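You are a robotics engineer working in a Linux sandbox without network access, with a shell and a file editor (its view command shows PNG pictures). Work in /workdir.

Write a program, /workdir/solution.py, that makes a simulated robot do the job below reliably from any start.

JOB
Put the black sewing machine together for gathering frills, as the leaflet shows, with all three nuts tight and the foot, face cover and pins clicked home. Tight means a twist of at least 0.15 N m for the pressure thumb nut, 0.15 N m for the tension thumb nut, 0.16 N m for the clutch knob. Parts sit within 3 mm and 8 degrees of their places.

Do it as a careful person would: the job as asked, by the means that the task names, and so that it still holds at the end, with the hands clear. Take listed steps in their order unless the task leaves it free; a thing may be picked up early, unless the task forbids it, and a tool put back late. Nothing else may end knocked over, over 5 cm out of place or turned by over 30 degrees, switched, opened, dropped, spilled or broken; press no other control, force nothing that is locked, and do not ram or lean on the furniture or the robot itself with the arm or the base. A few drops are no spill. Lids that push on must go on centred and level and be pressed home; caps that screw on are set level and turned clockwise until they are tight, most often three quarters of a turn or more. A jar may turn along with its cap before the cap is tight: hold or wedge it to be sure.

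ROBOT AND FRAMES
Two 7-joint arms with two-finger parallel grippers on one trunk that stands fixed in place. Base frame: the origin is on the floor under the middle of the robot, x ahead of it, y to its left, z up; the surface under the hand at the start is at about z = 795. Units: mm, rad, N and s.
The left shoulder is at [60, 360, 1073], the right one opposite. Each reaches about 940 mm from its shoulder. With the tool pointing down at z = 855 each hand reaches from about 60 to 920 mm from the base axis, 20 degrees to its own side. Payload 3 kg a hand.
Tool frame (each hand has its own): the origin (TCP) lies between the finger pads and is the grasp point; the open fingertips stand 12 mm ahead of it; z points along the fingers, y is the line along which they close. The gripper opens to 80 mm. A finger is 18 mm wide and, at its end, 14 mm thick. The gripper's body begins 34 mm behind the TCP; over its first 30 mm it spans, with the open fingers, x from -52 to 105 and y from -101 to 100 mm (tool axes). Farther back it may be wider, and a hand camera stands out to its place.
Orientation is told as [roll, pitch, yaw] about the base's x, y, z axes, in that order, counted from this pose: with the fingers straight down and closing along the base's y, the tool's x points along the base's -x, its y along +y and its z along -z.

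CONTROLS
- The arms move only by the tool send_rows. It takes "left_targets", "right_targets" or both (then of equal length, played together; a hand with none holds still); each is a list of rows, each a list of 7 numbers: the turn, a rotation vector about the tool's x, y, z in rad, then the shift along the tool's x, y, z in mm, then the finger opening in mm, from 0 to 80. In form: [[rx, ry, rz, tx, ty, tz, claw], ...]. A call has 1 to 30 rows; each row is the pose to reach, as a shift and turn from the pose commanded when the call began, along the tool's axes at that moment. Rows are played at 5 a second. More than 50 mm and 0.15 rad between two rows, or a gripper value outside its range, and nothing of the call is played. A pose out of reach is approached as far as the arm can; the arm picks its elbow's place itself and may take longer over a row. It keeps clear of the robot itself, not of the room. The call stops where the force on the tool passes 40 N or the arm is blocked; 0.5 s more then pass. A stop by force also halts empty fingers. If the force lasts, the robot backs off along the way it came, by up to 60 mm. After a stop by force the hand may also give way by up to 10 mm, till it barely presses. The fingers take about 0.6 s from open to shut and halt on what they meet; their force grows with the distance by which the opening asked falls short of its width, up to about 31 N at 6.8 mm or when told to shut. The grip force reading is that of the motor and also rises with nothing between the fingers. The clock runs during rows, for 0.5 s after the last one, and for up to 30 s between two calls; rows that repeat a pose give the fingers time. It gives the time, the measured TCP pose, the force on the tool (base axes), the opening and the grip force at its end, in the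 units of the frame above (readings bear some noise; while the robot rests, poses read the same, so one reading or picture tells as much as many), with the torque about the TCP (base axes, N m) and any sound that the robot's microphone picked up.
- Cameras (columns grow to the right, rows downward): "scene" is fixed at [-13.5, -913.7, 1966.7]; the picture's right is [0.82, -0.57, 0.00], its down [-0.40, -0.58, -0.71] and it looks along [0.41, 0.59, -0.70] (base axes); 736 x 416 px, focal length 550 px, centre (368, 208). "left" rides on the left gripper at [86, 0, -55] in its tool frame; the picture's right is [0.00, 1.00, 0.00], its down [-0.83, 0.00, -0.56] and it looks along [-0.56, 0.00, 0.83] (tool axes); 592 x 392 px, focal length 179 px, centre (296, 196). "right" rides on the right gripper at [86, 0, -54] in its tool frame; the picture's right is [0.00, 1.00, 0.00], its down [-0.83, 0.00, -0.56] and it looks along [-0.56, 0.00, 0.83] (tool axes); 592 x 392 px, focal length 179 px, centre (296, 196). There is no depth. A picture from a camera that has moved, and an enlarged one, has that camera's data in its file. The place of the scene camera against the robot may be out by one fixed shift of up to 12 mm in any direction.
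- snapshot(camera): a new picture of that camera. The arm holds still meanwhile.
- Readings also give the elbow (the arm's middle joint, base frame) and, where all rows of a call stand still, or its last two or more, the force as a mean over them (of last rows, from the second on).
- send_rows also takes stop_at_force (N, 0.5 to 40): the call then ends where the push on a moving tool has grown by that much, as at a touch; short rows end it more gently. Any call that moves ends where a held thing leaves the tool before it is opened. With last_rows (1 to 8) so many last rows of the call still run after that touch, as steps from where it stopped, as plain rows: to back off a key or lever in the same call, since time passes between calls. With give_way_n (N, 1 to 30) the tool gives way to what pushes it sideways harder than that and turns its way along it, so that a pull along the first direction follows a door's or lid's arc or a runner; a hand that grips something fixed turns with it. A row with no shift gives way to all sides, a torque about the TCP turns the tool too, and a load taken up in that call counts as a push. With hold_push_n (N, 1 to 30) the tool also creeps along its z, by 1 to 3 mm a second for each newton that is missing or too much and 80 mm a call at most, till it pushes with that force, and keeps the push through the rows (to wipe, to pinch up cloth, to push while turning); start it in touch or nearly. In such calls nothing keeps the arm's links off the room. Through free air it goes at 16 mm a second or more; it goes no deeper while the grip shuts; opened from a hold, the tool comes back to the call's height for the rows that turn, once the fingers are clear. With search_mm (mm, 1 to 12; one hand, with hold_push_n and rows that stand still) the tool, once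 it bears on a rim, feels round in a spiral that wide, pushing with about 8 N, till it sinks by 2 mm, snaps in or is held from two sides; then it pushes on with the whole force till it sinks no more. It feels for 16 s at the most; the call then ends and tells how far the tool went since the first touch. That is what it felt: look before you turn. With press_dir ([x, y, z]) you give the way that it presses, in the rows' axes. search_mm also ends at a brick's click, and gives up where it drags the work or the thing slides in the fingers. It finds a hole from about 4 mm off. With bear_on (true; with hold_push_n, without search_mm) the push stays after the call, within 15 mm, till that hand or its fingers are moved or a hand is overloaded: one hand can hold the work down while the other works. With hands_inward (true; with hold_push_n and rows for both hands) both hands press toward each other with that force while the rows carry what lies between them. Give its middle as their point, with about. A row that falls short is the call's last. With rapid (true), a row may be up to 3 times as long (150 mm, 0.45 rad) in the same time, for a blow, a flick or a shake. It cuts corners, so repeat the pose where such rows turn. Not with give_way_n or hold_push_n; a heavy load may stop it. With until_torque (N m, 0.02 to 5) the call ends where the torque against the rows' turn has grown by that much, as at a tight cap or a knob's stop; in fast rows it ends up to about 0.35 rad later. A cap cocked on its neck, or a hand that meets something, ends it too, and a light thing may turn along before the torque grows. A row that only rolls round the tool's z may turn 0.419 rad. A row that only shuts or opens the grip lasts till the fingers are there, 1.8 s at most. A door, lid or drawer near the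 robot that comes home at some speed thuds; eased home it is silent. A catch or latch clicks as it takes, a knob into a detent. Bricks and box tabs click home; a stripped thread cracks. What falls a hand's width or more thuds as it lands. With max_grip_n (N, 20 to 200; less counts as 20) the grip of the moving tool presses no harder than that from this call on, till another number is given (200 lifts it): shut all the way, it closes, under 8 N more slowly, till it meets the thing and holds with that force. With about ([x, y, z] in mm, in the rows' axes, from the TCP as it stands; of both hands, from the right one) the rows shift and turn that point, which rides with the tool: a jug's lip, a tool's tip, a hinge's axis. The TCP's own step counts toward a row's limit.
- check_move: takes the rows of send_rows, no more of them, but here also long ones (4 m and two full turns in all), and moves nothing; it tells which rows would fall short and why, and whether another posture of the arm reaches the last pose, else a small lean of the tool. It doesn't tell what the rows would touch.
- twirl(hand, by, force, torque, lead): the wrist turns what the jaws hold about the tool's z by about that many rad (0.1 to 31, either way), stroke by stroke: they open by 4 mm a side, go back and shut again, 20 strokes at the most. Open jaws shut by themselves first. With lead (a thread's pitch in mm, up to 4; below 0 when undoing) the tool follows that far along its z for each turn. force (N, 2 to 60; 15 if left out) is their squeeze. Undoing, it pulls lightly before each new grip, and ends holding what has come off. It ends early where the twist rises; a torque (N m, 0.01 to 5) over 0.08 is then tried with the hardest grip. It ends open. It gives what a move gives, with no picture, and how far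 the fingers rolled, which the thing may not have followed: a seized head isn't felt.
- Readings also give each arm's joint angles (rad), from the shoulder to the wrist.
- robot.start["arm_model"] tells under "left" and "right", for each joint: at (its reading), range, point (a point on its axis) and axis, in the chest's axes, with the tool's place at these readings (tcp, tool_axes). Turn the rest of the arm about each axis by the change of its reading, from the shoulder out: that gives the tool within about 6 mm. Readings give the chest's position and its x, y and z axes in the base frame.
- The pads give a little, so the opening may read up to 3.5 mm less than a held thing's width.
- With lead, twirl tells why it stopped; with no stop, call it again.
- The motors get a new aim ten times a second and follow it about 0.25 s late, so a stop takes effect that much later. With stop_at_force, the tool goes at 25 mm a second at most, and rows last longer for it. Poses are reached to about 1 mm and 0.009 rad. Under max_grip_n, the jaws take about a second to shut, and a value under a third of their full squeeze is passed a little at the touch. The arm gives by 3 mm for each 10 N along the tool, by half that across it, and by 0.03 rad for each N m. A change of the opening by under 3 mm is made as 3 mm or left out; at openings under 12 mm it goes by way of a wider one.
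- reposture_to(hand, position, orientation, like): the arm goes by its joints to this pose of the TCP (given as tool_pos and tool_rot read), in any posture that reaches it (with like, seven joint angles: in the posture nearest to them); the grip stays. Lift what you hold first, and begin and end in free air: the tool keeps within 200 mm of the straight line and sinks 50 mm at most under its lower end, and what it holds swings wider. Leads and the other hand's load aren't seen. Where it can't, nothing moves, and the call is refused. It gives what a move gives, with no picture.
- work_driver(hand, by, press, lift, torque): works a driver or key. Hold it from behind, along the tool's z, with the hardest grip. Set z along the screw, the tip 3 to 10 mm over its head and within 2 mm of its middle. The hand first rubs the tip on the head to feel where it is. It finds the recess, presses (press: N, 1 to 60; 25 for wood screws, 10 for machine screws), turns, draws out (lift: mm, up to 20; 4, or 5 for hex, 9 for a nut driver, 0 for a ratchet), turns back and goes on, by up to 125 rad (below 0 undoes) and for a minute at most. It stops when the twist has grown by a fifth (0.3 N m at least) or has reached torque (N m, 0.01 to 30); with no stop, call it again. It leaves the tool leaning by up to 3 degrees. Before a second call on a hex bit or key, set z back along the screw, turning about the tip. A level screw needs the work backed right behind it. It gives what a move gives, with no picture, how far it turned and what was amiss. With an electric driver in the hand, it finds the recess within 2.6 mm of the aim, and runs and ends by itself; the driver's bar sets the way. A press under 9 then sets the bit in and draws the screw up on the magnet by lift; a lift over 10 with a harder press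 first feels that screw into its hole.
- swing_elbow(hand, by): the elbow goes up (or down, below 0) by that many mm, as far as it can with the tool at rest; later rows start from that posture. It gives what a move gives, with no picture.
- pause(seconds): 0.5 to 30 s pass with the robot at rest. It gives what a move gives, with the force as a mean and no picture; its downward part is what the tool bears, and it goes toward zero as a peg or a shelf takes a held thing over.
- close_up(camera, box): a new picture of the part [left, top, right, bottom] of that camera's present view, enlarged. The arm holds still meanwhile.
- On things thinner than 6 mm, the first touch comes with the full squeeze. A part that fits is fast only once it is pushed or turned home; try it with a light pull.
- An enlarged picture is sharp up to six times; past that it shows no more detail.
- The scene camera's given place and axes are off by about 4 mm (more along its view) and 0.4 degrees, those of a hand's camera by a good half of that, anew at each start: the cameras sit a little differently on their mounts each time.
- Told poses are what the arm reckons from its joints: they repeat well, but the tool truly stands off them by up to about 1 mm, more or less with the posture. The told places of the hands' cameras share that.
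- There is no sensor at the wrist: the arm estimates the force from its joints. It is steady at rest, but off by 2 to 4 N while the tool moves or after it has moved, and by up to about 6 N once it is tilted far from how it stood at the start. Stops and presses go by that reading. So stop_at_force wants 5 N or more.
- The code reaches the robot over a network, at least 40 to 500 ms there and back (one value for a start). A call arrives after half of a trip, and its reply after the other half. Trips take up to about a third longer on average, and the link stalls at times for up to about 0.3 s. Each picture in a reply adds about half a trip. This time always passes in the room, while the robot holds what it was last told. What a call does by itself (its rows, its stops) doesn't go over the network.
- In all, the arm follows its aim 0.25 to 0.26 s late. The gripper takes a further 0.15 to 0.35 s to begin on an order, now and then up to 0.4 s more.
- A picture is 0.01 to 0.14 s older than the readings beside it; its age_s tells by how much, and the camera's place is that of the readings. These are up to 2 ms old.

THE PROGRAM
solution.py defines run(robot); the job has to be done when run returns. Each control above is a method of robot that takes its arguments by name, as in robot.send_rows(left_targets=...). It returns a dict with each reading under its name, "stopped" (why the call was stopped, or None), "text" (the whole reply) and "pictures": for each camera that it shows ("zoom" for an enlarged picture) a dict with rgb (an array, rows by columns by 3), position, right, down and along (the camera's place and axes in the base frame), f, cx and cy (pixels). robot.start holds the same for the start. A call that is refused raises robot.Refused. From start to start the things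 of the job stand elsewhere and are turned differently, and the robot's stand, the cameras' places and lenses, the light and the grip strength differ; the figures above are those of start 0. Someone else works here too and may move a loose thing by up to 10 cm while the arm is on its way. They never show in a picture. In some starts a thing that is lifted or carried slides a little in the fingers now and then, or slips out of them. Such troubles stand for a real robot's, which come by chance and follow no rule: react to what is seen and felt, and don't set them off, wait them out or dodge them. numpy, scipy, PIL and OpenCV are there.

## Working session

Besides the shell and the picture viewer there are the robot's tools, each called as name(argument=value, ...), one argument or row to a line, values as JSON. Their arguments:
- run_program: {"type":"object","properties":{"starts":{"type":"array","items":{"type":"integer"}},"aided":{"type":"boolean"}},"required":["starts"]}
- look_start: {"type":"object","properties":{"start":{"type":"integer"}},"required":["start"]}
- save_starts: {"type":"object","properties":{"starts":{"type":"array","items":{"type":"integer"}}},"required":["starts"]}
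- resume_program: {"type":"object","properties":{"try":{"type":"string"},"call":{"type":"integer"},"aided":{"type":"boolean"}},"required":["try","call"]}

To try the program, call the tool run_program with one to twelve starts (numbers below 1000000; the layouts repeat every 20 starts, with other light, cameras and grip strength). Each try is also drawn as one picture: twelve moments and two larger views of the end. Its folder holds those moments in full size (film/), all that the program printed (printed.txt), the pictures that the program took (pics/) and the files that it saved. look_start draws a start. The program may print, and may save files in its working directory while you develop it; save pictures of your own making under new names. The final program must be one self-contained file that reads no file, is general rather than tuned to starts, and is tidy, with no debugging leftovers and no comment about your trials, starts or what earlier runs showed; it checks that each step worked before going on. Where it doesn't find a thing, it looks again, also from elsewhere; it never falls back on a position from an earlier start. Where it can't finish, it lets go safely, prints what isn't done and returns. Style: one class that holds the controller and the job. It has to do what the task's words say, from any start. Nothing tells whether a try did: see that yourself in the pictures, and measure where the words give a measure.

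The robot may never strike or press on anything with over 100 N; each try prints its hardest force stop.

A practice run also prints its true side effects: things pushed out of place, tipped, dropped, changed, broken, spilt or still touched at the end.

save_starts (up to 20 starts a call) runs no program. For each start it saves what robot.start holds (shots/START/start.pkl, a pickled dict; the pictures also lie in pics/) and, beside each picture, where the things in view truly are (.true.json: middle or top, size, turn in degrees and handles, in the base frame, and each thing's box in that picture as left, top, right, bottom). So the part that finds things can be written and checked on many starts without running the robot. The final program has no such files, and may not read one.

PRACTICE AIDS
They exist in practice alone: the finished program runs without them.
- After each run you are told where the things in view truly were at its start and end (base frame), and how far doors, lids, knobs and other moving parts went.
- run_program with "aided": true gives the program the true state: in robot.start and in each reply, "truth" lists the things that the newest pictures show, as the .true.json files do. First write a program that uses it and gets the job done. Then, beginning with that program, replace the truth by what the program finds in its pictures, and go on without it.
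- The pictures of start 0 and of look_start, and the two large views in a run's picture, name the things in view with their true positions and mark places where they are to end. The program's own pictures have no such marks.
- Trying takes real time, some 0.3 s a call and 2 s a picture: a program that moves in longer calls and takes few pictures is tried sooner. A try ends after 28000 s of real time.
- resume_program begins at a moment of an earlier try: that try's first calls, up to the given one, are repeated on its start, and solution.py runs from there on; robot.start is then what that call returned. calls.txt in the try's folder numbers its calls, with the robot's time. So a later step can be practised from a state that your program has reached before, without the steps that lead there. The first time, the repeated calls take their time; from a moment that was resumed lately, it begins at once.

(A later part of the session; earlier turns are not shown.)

View /workdir/v/a.png

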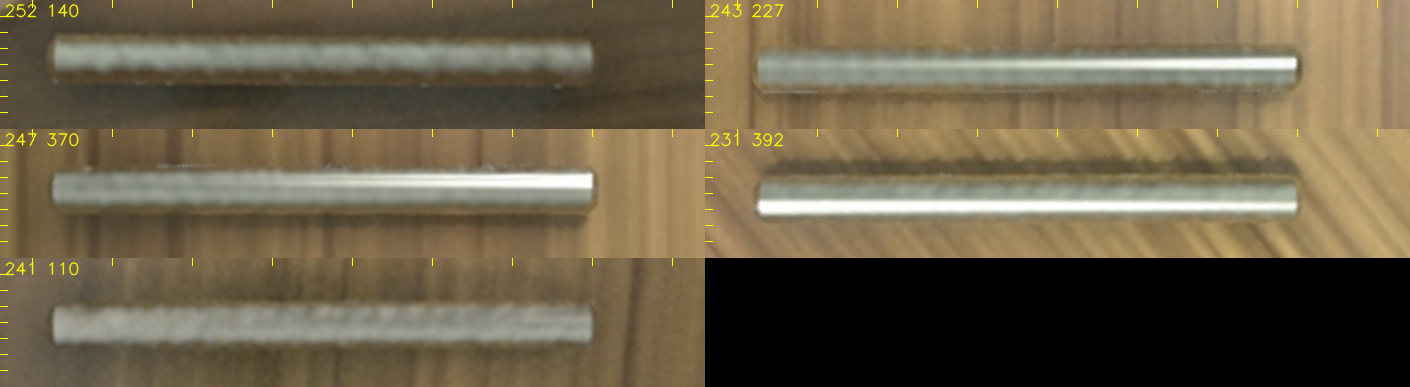

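```bash
cd /workdir; wc -l src/*.py; cat build.sh mkdev.sh; cat src/a_head.py src/b_const.py src/b_kinds.py src/b_steps.py
```

```text
   164 src/a_head.py
    39 src/b_const.py
    78 src/b_kinds.py
    41 src/b_steps.py
   453 src/c_motion.py
   183 src/d_eyes.py
   245 src/e_parts.py
   265 src/f_plan.py
   348 src/g_hands.py
   113 src/h_job.py
  1929 total
cat src/[a-z]_*.py > job.py
sh build.sh
{ cat job.py; cat harness.py; sed -e '/^from job import/d' -e '/^from harness import/d' devjob.py; printf 'def run(robot):\n    begin(Dev,robot,0).work()\n'; } > solution.py
"""Sets up the black sewing machine for gathering frills, in the order of the leaflet.

Units are mm, rad and N. A pose is a 4 x 4 matrix. The machine's frame has its origin in the
middle of the bed's top, x to the back, y toward the needle end and z up.
"""
from contextlib import contextmanager
from itertools import product

import cv2
import numpy as np
from scipy import ndimage
from scipy.optimize import least_squares, linear_sum_assignment
from scipy.spatial.transform import Rotation

X, Y, Z = np.eye(3)
HANDS = ("left", "right")
DOWN = np.diag([-1.0, 1.0, -1.0, 1.0])


def other(hand):
    return HANDS[hand == "left"]


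def cheapest(option):
    return option[0]


def ranked(options):
    """The options that are possible, the cheapest first."""
    return sorted((option for option in options if np.isfinite(option[0])), key=cheapest)


def unit(v):
    v = np.asarray(v, float)
    return v / np.linalg.norm(v, axis=-1, keepdims=True)


def shift(x=0.0, y=0.0, z=0.0):
    pose = np.eye(4)
    pose[:3, 3] = x, y, z
    return pose


def turn(axis, degrees):
    return twist([*(unit(axis) * np.radians(degrees)), 0, 0, 0])


def twist(six):
    """The pose with this rotation vector and shift."""
    pose = shift(*six[3:6])
    pose[:3, :3] = Rotation.from_rotvec(np.array(six[:3], float)).as_matrix()
    return pose


def untwist(pose):
    return np.r_[Rotation.from_matrix(pose[:3, :3]).as_rotvec(), pose[:3, 3]]


def roll_pitch_yaw(pose):
    yaw = np.arctan2(pose[1, 0], pose[0, 0])
    rest = turn(Z, -np.degrees(yaw)) @ pose
    return [float(np.arctan2(-rest[1, 2], rest[1, 1])), float(np.arctan2(-rest[2, 0], rest[0, 0])), float(yaw)]


def inv(pose):
    return np.linalg.inv(pose)


def apply(pose, points):
    return np.asarray(points, float) @ pose[:3, :3].T + pose[:3, 3]


def spread(poses, points):
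    """The points (point, 3) as each of the poses carries them (pose, point, 3)."""
    poses = np.reshape(poses, (-1, 4, 4))
    return points @ poses[:, :3, :3].mT + poses[:, None, :3, 3]


def box(x, y, z, frame=np.eye(4)):
    """An obstacle with these spans in the given frame, as its pose and half sizes."""
    spans = np.array([x, y, z], float)
    return frame @ shift(*spans.mean(1)), np.ptp(spans, axis=1) / 2


def camera_pose(picture):
    pose = shift(*picture["position"])
    pose[:3, :3] = Rotation.from_matrix(np.c_[picture["right"], picture["down"], picture["along"]]).as_matrix()
    return pose


def project(view, points):
    local = apply(inv(view["pose"]), points)
    return view["centre"] + view["f"] * local[..., :2] / np.maximum(local[..., 2:], 1)


def sample(view, points, image=None):
    """What the view shows at these points (rows, columns, 3); not a number outside its picture."""
    pixels = project(view, points).astype(np.float32)
    return cv2.remap(view["rgb"] if image is None else image, pixels, None, cv2.INTER_LINEAR,
                     borderValue=(np.nan,) * 3)


def rays(view):
    """For each pixel of the view, a point on its line of sight, about as far off as the table."""
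    pixels = np.dstack(np.meshgrid(*map(np.arange, view["rgb"].shape[1::-1])))
    return apply(view["pose"], 400 * np.dstack([(pixels - view["centre"]) / view["f"], np.ones(pixels.shape[:2])]))


def plane(frame, half, step):
    """A grid of points (x, y, 3) on the frame's xy plane, so far to either side of its origin."""
    x, y = np.meshgrid(*(np.arange(-round(h / step), round(h / step) + 1) * step for h in half), indexing="ij")
    return apply(frame, np.dstack([x, y, 0 * x]))


def vivid(rgb):
    """Colours on a scale that lifts the shadows and counts hue more than brightness."""
    root = np.sqrt(rgb)
    return 2 * root - root.mean(-1, keepdims=True)


def change(view, before):
    """From 0 to 1, how much each pixel has changed since an earlier view from the same place."""
    then = np.nan_to_num(sample(before, rays(view)))
    gain = np.median((view["rgb"] + 1) / (then + 1), axis=(0, 1))
    now, then = (vivid(cv2.GaussianBlur(np.minimum(rgb, 255 * np.minimum(gain, 1)), (0, 0), 0.8))
                 for rgb in (view["rgb"], gain * then))
    beyond = np.maximum(now - cv2.dilate(then, None), cv2.erode(then, None) - now).max(2)
    return np.clip(beyond / 0.7 - 0.45, 0, 1)


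def yellowness(rgb):
    return rgb[..., :2].min(-1) - rgb[..., 2]


def rim(radius, z, count=None):
    """Points on a level circle, each with the direction across it."""
    angle = np.linspace(0, 2 * np.pi, count or int(np.clip(3 * radius, 10, 40)), endpoint=False)
    across = np.c_[np.cos(angle), np.sin(angle), 0 * angle]
    return np.c_[radius * across + z * Z, across]


def outline(corners, z, spacing):
    """Points on a level chain of edges, each with the direction across it."""
    corners, points = np.c_[corners, np.full(len(corners), z)], []
    for a, b in zip(corners, corners[1:]):
        count = max(2, round(np.linalg.norm(b - a) / spacing))
        points += [[*(a + (b - a) * (k + 0.5) / count), *np.cross(unit(b - a), Z)] for k in range(count)]
    return np.array(points)


def oblong(x, y, z, spacing):
    return outline([(-x, -y), (x, -y), (x, y), (-x, y), (-x, -y)], z, spacing)


def grasp(tip, lean=0):
    """The tool's pose in a part's frame, with the fingertips so high and the hand leaning to -x."""
    return shift(0, 0, tip) @ turn(Y, -lean) @ DOWN @ shift(0, 0, -12)


def leaning(yaw, lean, side, tip):
    """Many such poses, which are also turned and lean sideways."""
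    poses = np.array([shift(z=z) for z in tip])
    poses[:, :3, :3] = Rotation.from_euler("ZXY", np.c_[yaw, side, -lean], degrees=True).as_matrix()
    return poses @ grasp(0)


# The hand as balls (x, y, z, radius) in the tool's frame; FINGER's y counts from the pad's face.
HAND = np.array([(0, y, z, 19) for y in np.linspace(-83, 83, 9) for z in (-52, -70, -86)]
                + [(-40, y, z, 14) for y in (-7, 7) for z in (-54, -70)]
                + [(x, y, z, 15) for x, z in ((93.4, -63.9), (86.6, -68.1)) for y in (-14, 0, 14)]
                + [(55, 0, -85, 13), (0, -92, -105, 17),
                   (0, -65, -120, 13), (0, 70, -130, 25), (0, 0, -135, 46), (0, 0, -170, 46)], float)
FINGER = np.array([(x, 7.3, z, 7.3) for x in (-3, 3) for z in (4.7, -2)]
                  + [(0, 14, -14, 9), (0, 18, -27, 10)], float)

# Obstacles in the machine's frame, as spans of x, y and z.
TABLE, TABLE_FRONT, TABLE_LEFT = -60.3, -262, 640
MACHINE = [((-102, 102), (-193, 193), (TABLE, -5)), ((-90, 90), (-181, 181), (-5, 0)),
           ((-23, 23), (50, 98), (68, 197)), ((-10, 15), (70, 84), (10, 70)),
           ((-31, -23), (58, 86), (104, 132)), ((-65, -23), (68, 77), (113, 122)),
           ((-13, 13), (61, 87), (190, 204)), ((-5, 5), (69, 79), (190, 238)),
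           ((-33, 33), (-165, 60), (122, 183)), ((-16, 16), (-100, 0), (183, 196)),
           ((-40, 40), (-180, -85), (0, 130)), ((-57, -30), (-140, -115), (60, 140)),
           ((-17, 17), (-186, -160), (130, 164)), ((-8, 8), (-233, -160), (139, 155))]
ROOM = [((TABLE_FRONT, 470), (-2000, 662), (-200, TABLE)), ((462, 700), (-2000, 2000), (-800, 2000)),
        ((-2000, 700), (660, 900), (-800, 2000)), ((335, 440), (410, 585), (TABLE, 170)),
        ((180, 470), (-2000, -780), (TABLE, 130))]
# The robot's own platform, mast and head, in the base frame.
STAND = [((-210, 180), (-470, 470), (600, 740)), ((-195, -120), (-38, 38), (740, 1600)),
         ((-215, -15), (-90, 90), (1430, 1650))]

# The gilt diamonds along the bed's front and back edges.
BED_HEIGHT = 800.0
DIAMONDS = np.array([(x, 161.0 - 16.13 * k, 0.0) for x in (-71.5, 71.5) for k in range(15)])

PARK = np.array([0, -0.9, 0, 2.2, 0, 1.8, 0])
USUAL = np.array([0, 0, 0, 2.1, 0, 1.0, -0.8])
# Where each camera stands for the survey of the table, in the machine's frame; then spare places.
SURVEY = [("right", -140, -160), ("right", -60, -450), ("right", 170, -200), ("left", -140, 90), ("left", -110, 400),
          ("left", 170, 390), ("left", 190, 90)]
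SECOND_SURVEY = [("left", -210, 260), ("left", 30, 520), ("left", 290, 250), ("left", 270, -40), ("right", -210, -40),
                 ("right", -200, -340), ("right", 30, -290), ("right", -170, -560), ("right", 30, -580)]
LEAFLET_SLOPE = turn(Y, 29)

# The kinds of parts, each in a frame under its middle (the foot's is under its shank, toes to -x).
# size: half length, half width, height. edges: what shows from above, the plainest first.
# face: where its colour shows. period: the turn after which it looks the same, 0 if it is round.
KINDS = dict(
    case=dict(tip=2, size=(15.3, 15.3, 11), edges=[rim(14.9, 11), rim(11.4, 11)], face=rim(13.2, 11), colour="black"),
    bobbin=dict(tip=2, size=(10, 10, 11.5), edges=[rim(9.9, 11.3), rim(3.2, 11.3)], face=rim(6.5, 11.3), colour="steel"),
    plate=dict(tip=5.5, size=(33.5, 31.5, 14), edges=[oblong(33, 31, 3.5, 7), oblong(15, 3.4, 14, 7)],
               face=oblong(26, 24, 3.5, 10), colour="steel", period=180),
    foot=dict(tip=16, size=(24, 9, 32), face=np.vstack([oblong(2.5, 4.5, 32, 4), oblong(0.5, 6, 3, 4) - np.r_[12 * X, 0, 0, 0]]),
              edges=[outline([(-6, 8.7), (-23.6, 8.7), (-23.6, 3.2), (-15.8, 3.2), (-15.8, -3.2), (-23.6, -3.2),
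                              (-23.6, -8.7), (-6, -8.7)], 3, 2.5), oblong(5.2, 7.1, 32, 2.5)],
              colour="steel", period=360),
    cover=dict(tip=8, size=(61, 22, 23), face=oblong(53, 16, 5.5, 12), colour="steel", period=180,
               edges=[oblong(60.8, 22, 5.5, 9), *(rim(3.2, 5.5, 6) + np.r_[x * X, 0, 0, 0] for x in (-45, 45))]),
    disc=dict(tip=0.5, size=(13, 13, 4), edges=[rim(13.2, 3), rim(4, 4)], face=rim(8.5, 4), colour="steel", tray=True),
    short_spring=dict(tip=2, size=(8, 8, 12), edges=[rim(8.2, 11), rim(6.1, 11)], face=rim(7.2, 11.5), colour="brass"),
    tension_nut=dict(tip=2, size=(13, 13, 13), edges=[rim(12.7, 13), rim(4.3, 13)], face=rim(8.5, 13), colour="brass"),
    long_spring=dict(tip=5, size=(6.7, 6.7, 19), edges=[rim(6.8, 18.3), rim(5.2, 18.3)], face=rim(6, 18.7), colour="steel"),
    pressure_nut=dict(tip=3, size=(12, 12, 16), edges=[rim(11.8, 16), rim(4.2, 16)], face=rim(8, 16), colour="steel"),
    wheel=dict(tip=18.5, size=(65, 65, 27), edges=[rim(55.6, 23.4), rim(61.6, 23.4), rim(17, 27, 14), rim(8.5, 26.3, 14)],
               face=rim(58.6, 23.4), colour="steel"),
    washer=dict(tip=0.5, size=(15.5, 15.5, 4), edges=[rim(15.3, 4), rim(4.9, 4)], face=rim(10, 4), colour="brass", tray=True),
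    knob=dict(tip=2, size=(22.3, 22.3, 17), edges=[rim(20.5, 14.2)], face=np.vstack([rim(17, 14), rim(2, 17)]), colour="steel"),
    pin=dict(tip=46, size=(3, 3, 60), edges=[rim(2.6, 60)], face=rim(1, 60), colour="steel", tray=True),
    felt=dict(tip=0.5, size=(14.3, 14.3, 4), edges=[rim(14.3, 4), rim(3.8, 4)], face=rim(9, 4), colour="red", tray=True),
    reel=dict(tip=24, size=(16, 16, 42), edges=[rim(16, 42), rim(3.9, 41)], face=rim(11, 42), colour="steel"))
TRAY_HEIGHT, TRAY_FLOOR = 16.2, 10
LOOSE = [kind for kind in KINDS if kind != "pin"]
NAMES = {kind + number: kind for kind in KINDS
         for number in ((" 1", " 2") if kind in ("disc", "pin", "felt", "reel") else ("",))}


def rolled(kind):
    """A round part on its side, with its axis along x.

    The pin is known by its edges, the others by their patch of colour and the bare ground around it.
    """
    r, _, height = KINDS[kind]["size"]
    x, margin = height / 2, 2.5 + r / 5
    model = dict(of=kind, rolls=True, tip=r - 3, size=(x, r, 2 * r), period=180,
                 upright=shift(-x) @ turn(Y, 90 if kind == "pin" else 72) @ shift(-r))
    if kind == "pin":
        ends = [outline([(end, -1.5), (end, 1.5)], r, 0.6) for end in (-x, x)]
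        return dict(model, edges=[oblong(x, 2.6, r, 3), *ends], face=oblong(x - 3, 1, r, 4), colour="bright")
    return dict(model, face=np.vstack([oblong(x - 1, r - 1.5, r, 3), oblong(x / 2, r / 2, r, 6)]),
                around=oblong(x + margin, r + margin, r, 3))


def fallen_foot(side):
    """The foot on one of its sides, or with 0 on its back, with its shank along x."""
    half, top = (5.2, 15) if side else (7.1, 12)
    shank = outline([(-16, -half), (12, -half), (12, half), (-16, half)], top, 2.5)
    sole = outline([(-20, 7 * side), (-20, -19 * side)], 16.9, 2.5) if side else outline([(-20, -8.7), (-20, 8.7)], 26, 2.5)
    toes = outline([(-17, -7 * side), (-17, -19 * side)], 16.9, 2.5) if side else outline([(-17, -8.7), (-17, 8.7)], 12, 2.5)
    return dict(of="foot", tip=4, size=(20, 24, 17.5) if side else (20, 9, 32), edges=[shank, sole, toes], period=360,
                face=oblong(9, 2, top, 4), colour="steel",
                upright=shift(-20) @ turn(Y, 76) @ shift(-8.5) @ turn(Z, 90 * side))


# Toppled parts. of: their kind. upright: the frame that must be set level for them to drop back on their base.
KINDS.update({"lying " + kind: rolled(kind) for kind in
              ("bobbin", "short_spring", "tension_nut", "long_spring", "pressure_nut", "pin", "reel")})
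KINDS.update({f"lying foot {side}": fallen_foot(side) for side in (-1, 0, 1)})


def placed(kind, pose):
    """An entry of the map."""
    return dict(kind=kind, pose=pose, score=1)


def upright(part):
    return KINDS[part["kind"]].get("upright", np.eye(4))


def toppled(name):
    """The kinds that a part can be once it has fallen over."""
    return [kind for kind, model in KINDS.items() if model.get("of") == NAMES[name]]

# The leaflet's steps. seat: the part's pose in the machine, which it enters along its own -z.
# rolls: how it may be turned there. grasps, width: how it is held. meets: how far before its seat
# it comes to the hole or stud. ends: how far before its seat it is let go, pressed or screwed.
# play: by how much it may stop short of that. plainness: how well it shows once it is seated.
FRONT, LEFT, RIGHT = turn(Y, -90), turn(X, -90) @ turn(Z, 90), turn(X, 90) @ turn(Z, 90)
ALL_ROUND = range(0, 360, 30)
TENSION_STUD, PRESSURE_STUD, SHAFT = shift(0, 72.3, 117.7) @ FRONT, shift(0, 74, 0), shift(0, 0, 147.2) @ RIGHT
SOCKETS = shift(0, -17, 0), shift(0, -83.5, 0)
STEPS = {
    "case": dict(seat=shift(0, 138, -19.8), rolls=(-135,), grasps=[grasp(7, 20)], width=30, meets=7, play=4.5),
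    "bobbin": dict(seat=shift(0, 138, -18.3), rolls=(-100, -90), grasps=[grasp(8, 15)], width=19, meets=9.5, play=6),
    "plate": dict(seat=shift(0, 138.3, -4.3), rolls=(-90,), grasps=[grasp(7.5, 15)], width=7, meets=4.3, play=1.3,
                  plainness=0.6),
    "foot": dict(seat=shift(1.2, 78.3, 2.8), rolls=(0,), width=13.5, meets=10, ends=5, play=1.5, click=True,
                 grasps=[shift(-12, 0, 22) @ turn(Y, -lean) @ DOWN for lean in (60, 58)]),
    "cover": dict(seat=shift(0, 93, 133) @ LEFT, rolls=(0, 180), width=17.5, meets=8, play=6, click=True,
                  grasps=[turn(Z, angle) @ grasp(8) for angle in range(0, 180, 30)]),
    "disc 1": dict(seat=TENSION_STUD @ shift(z=30.5), grasps=[grasp(-0.5)], width=25.5, meets=34),
    "disc 2": dict(seat=TENSION_STUD @ shift(z=34.5), grasps=[grasp(-0.5)], width=25.5, meets=30),
    "short_spring": dict(seat=TENSION_STUD @ shift(z=38.5), grasps=[grasp(2)], width=15.5, meets=26),
    "tension_nut": dict(seat=TENSION_STUD @ shift(z=50.5), grasps=[grasp(3)], width=25.7, meets=14, ends=6.5,
                        play=4, screw=True),
    "long_spring": dict(seat=PRESSURE_STUD @ shift(z=203), grasps=[grasp(6)], width=13, meets=34),
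    "pressure_nut": dict(seat=PRESSURE_STUD @ shift(z=222), grasps=[grasp(4)], width=23.5, meets=15, ends=7,
                         play=4, screw=True),
    "wheel": dict(seat=SHAFT @ shift(z=185), grasps=[grasp(18.5)], width=33, meets=28),
    "washer": dict(seat=SHAFT @ shift(z=213), grasps=[grasp(0.5)], width=30.5, meets=19),
    "knob": dict(seat=SHAFT @ shift(z=217), grasps=[grasp(3)], width=41.5, meets=15, ends=8.4, play=3.5, screw=True),
    "pin 1": dict(seat=SOCKETS[0] @ shift(z=183), grasps=[grasp(46)], width=5.2, meets=12, play=9, click=True),
    "pin 2": dict(seat=SOCKETS[1] @ shift(z=183), grasps=[grasp(46)], width=5.2, meets=12, play=9, click=True),
    "felt 1": dict(seat=SOCKETS[0] @ shift(z=195), grasps=[grasp(-0.5)], width=28, meets=48, ends=13, drop=True),
    "felt 2": dict(seat=SOCKETS[1] @ shift(z=195), grasps=[grasp(-0.5)], width=28, meets=48, ends=13, drop=True),
    "reel 1": dict(seat=SOCKETS[0] @ shift(z=199), grasps=[grasp(24)], width=30.5, meets=44),
    "reel 2": dict(seat=SOCKETS[1] @ shift(z=199), grasps=[grasp(24)], width=30.5, meets=44)}
HOVER = 80
# Where the foot can be stood on the bed to be taken anew from the front.
BED_SPOTS = [shift(-76, y, 0) @ turn(Z, yaw) for y, yaw in ((172, -10), (160, -25), (165, 10), (140, 0), (120, 0), (40, 0),
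                                                           (20, -15), (0, 15), (-20, -15), (-35, 0))]
# Where no part is put down: before the needle and under the hand wheel.
WORKING_ROOM = [((-200, -100), (50, 105), (TABLE, 0)), ((-70, 70), (-240, -190), (TABLE, 0))]
```

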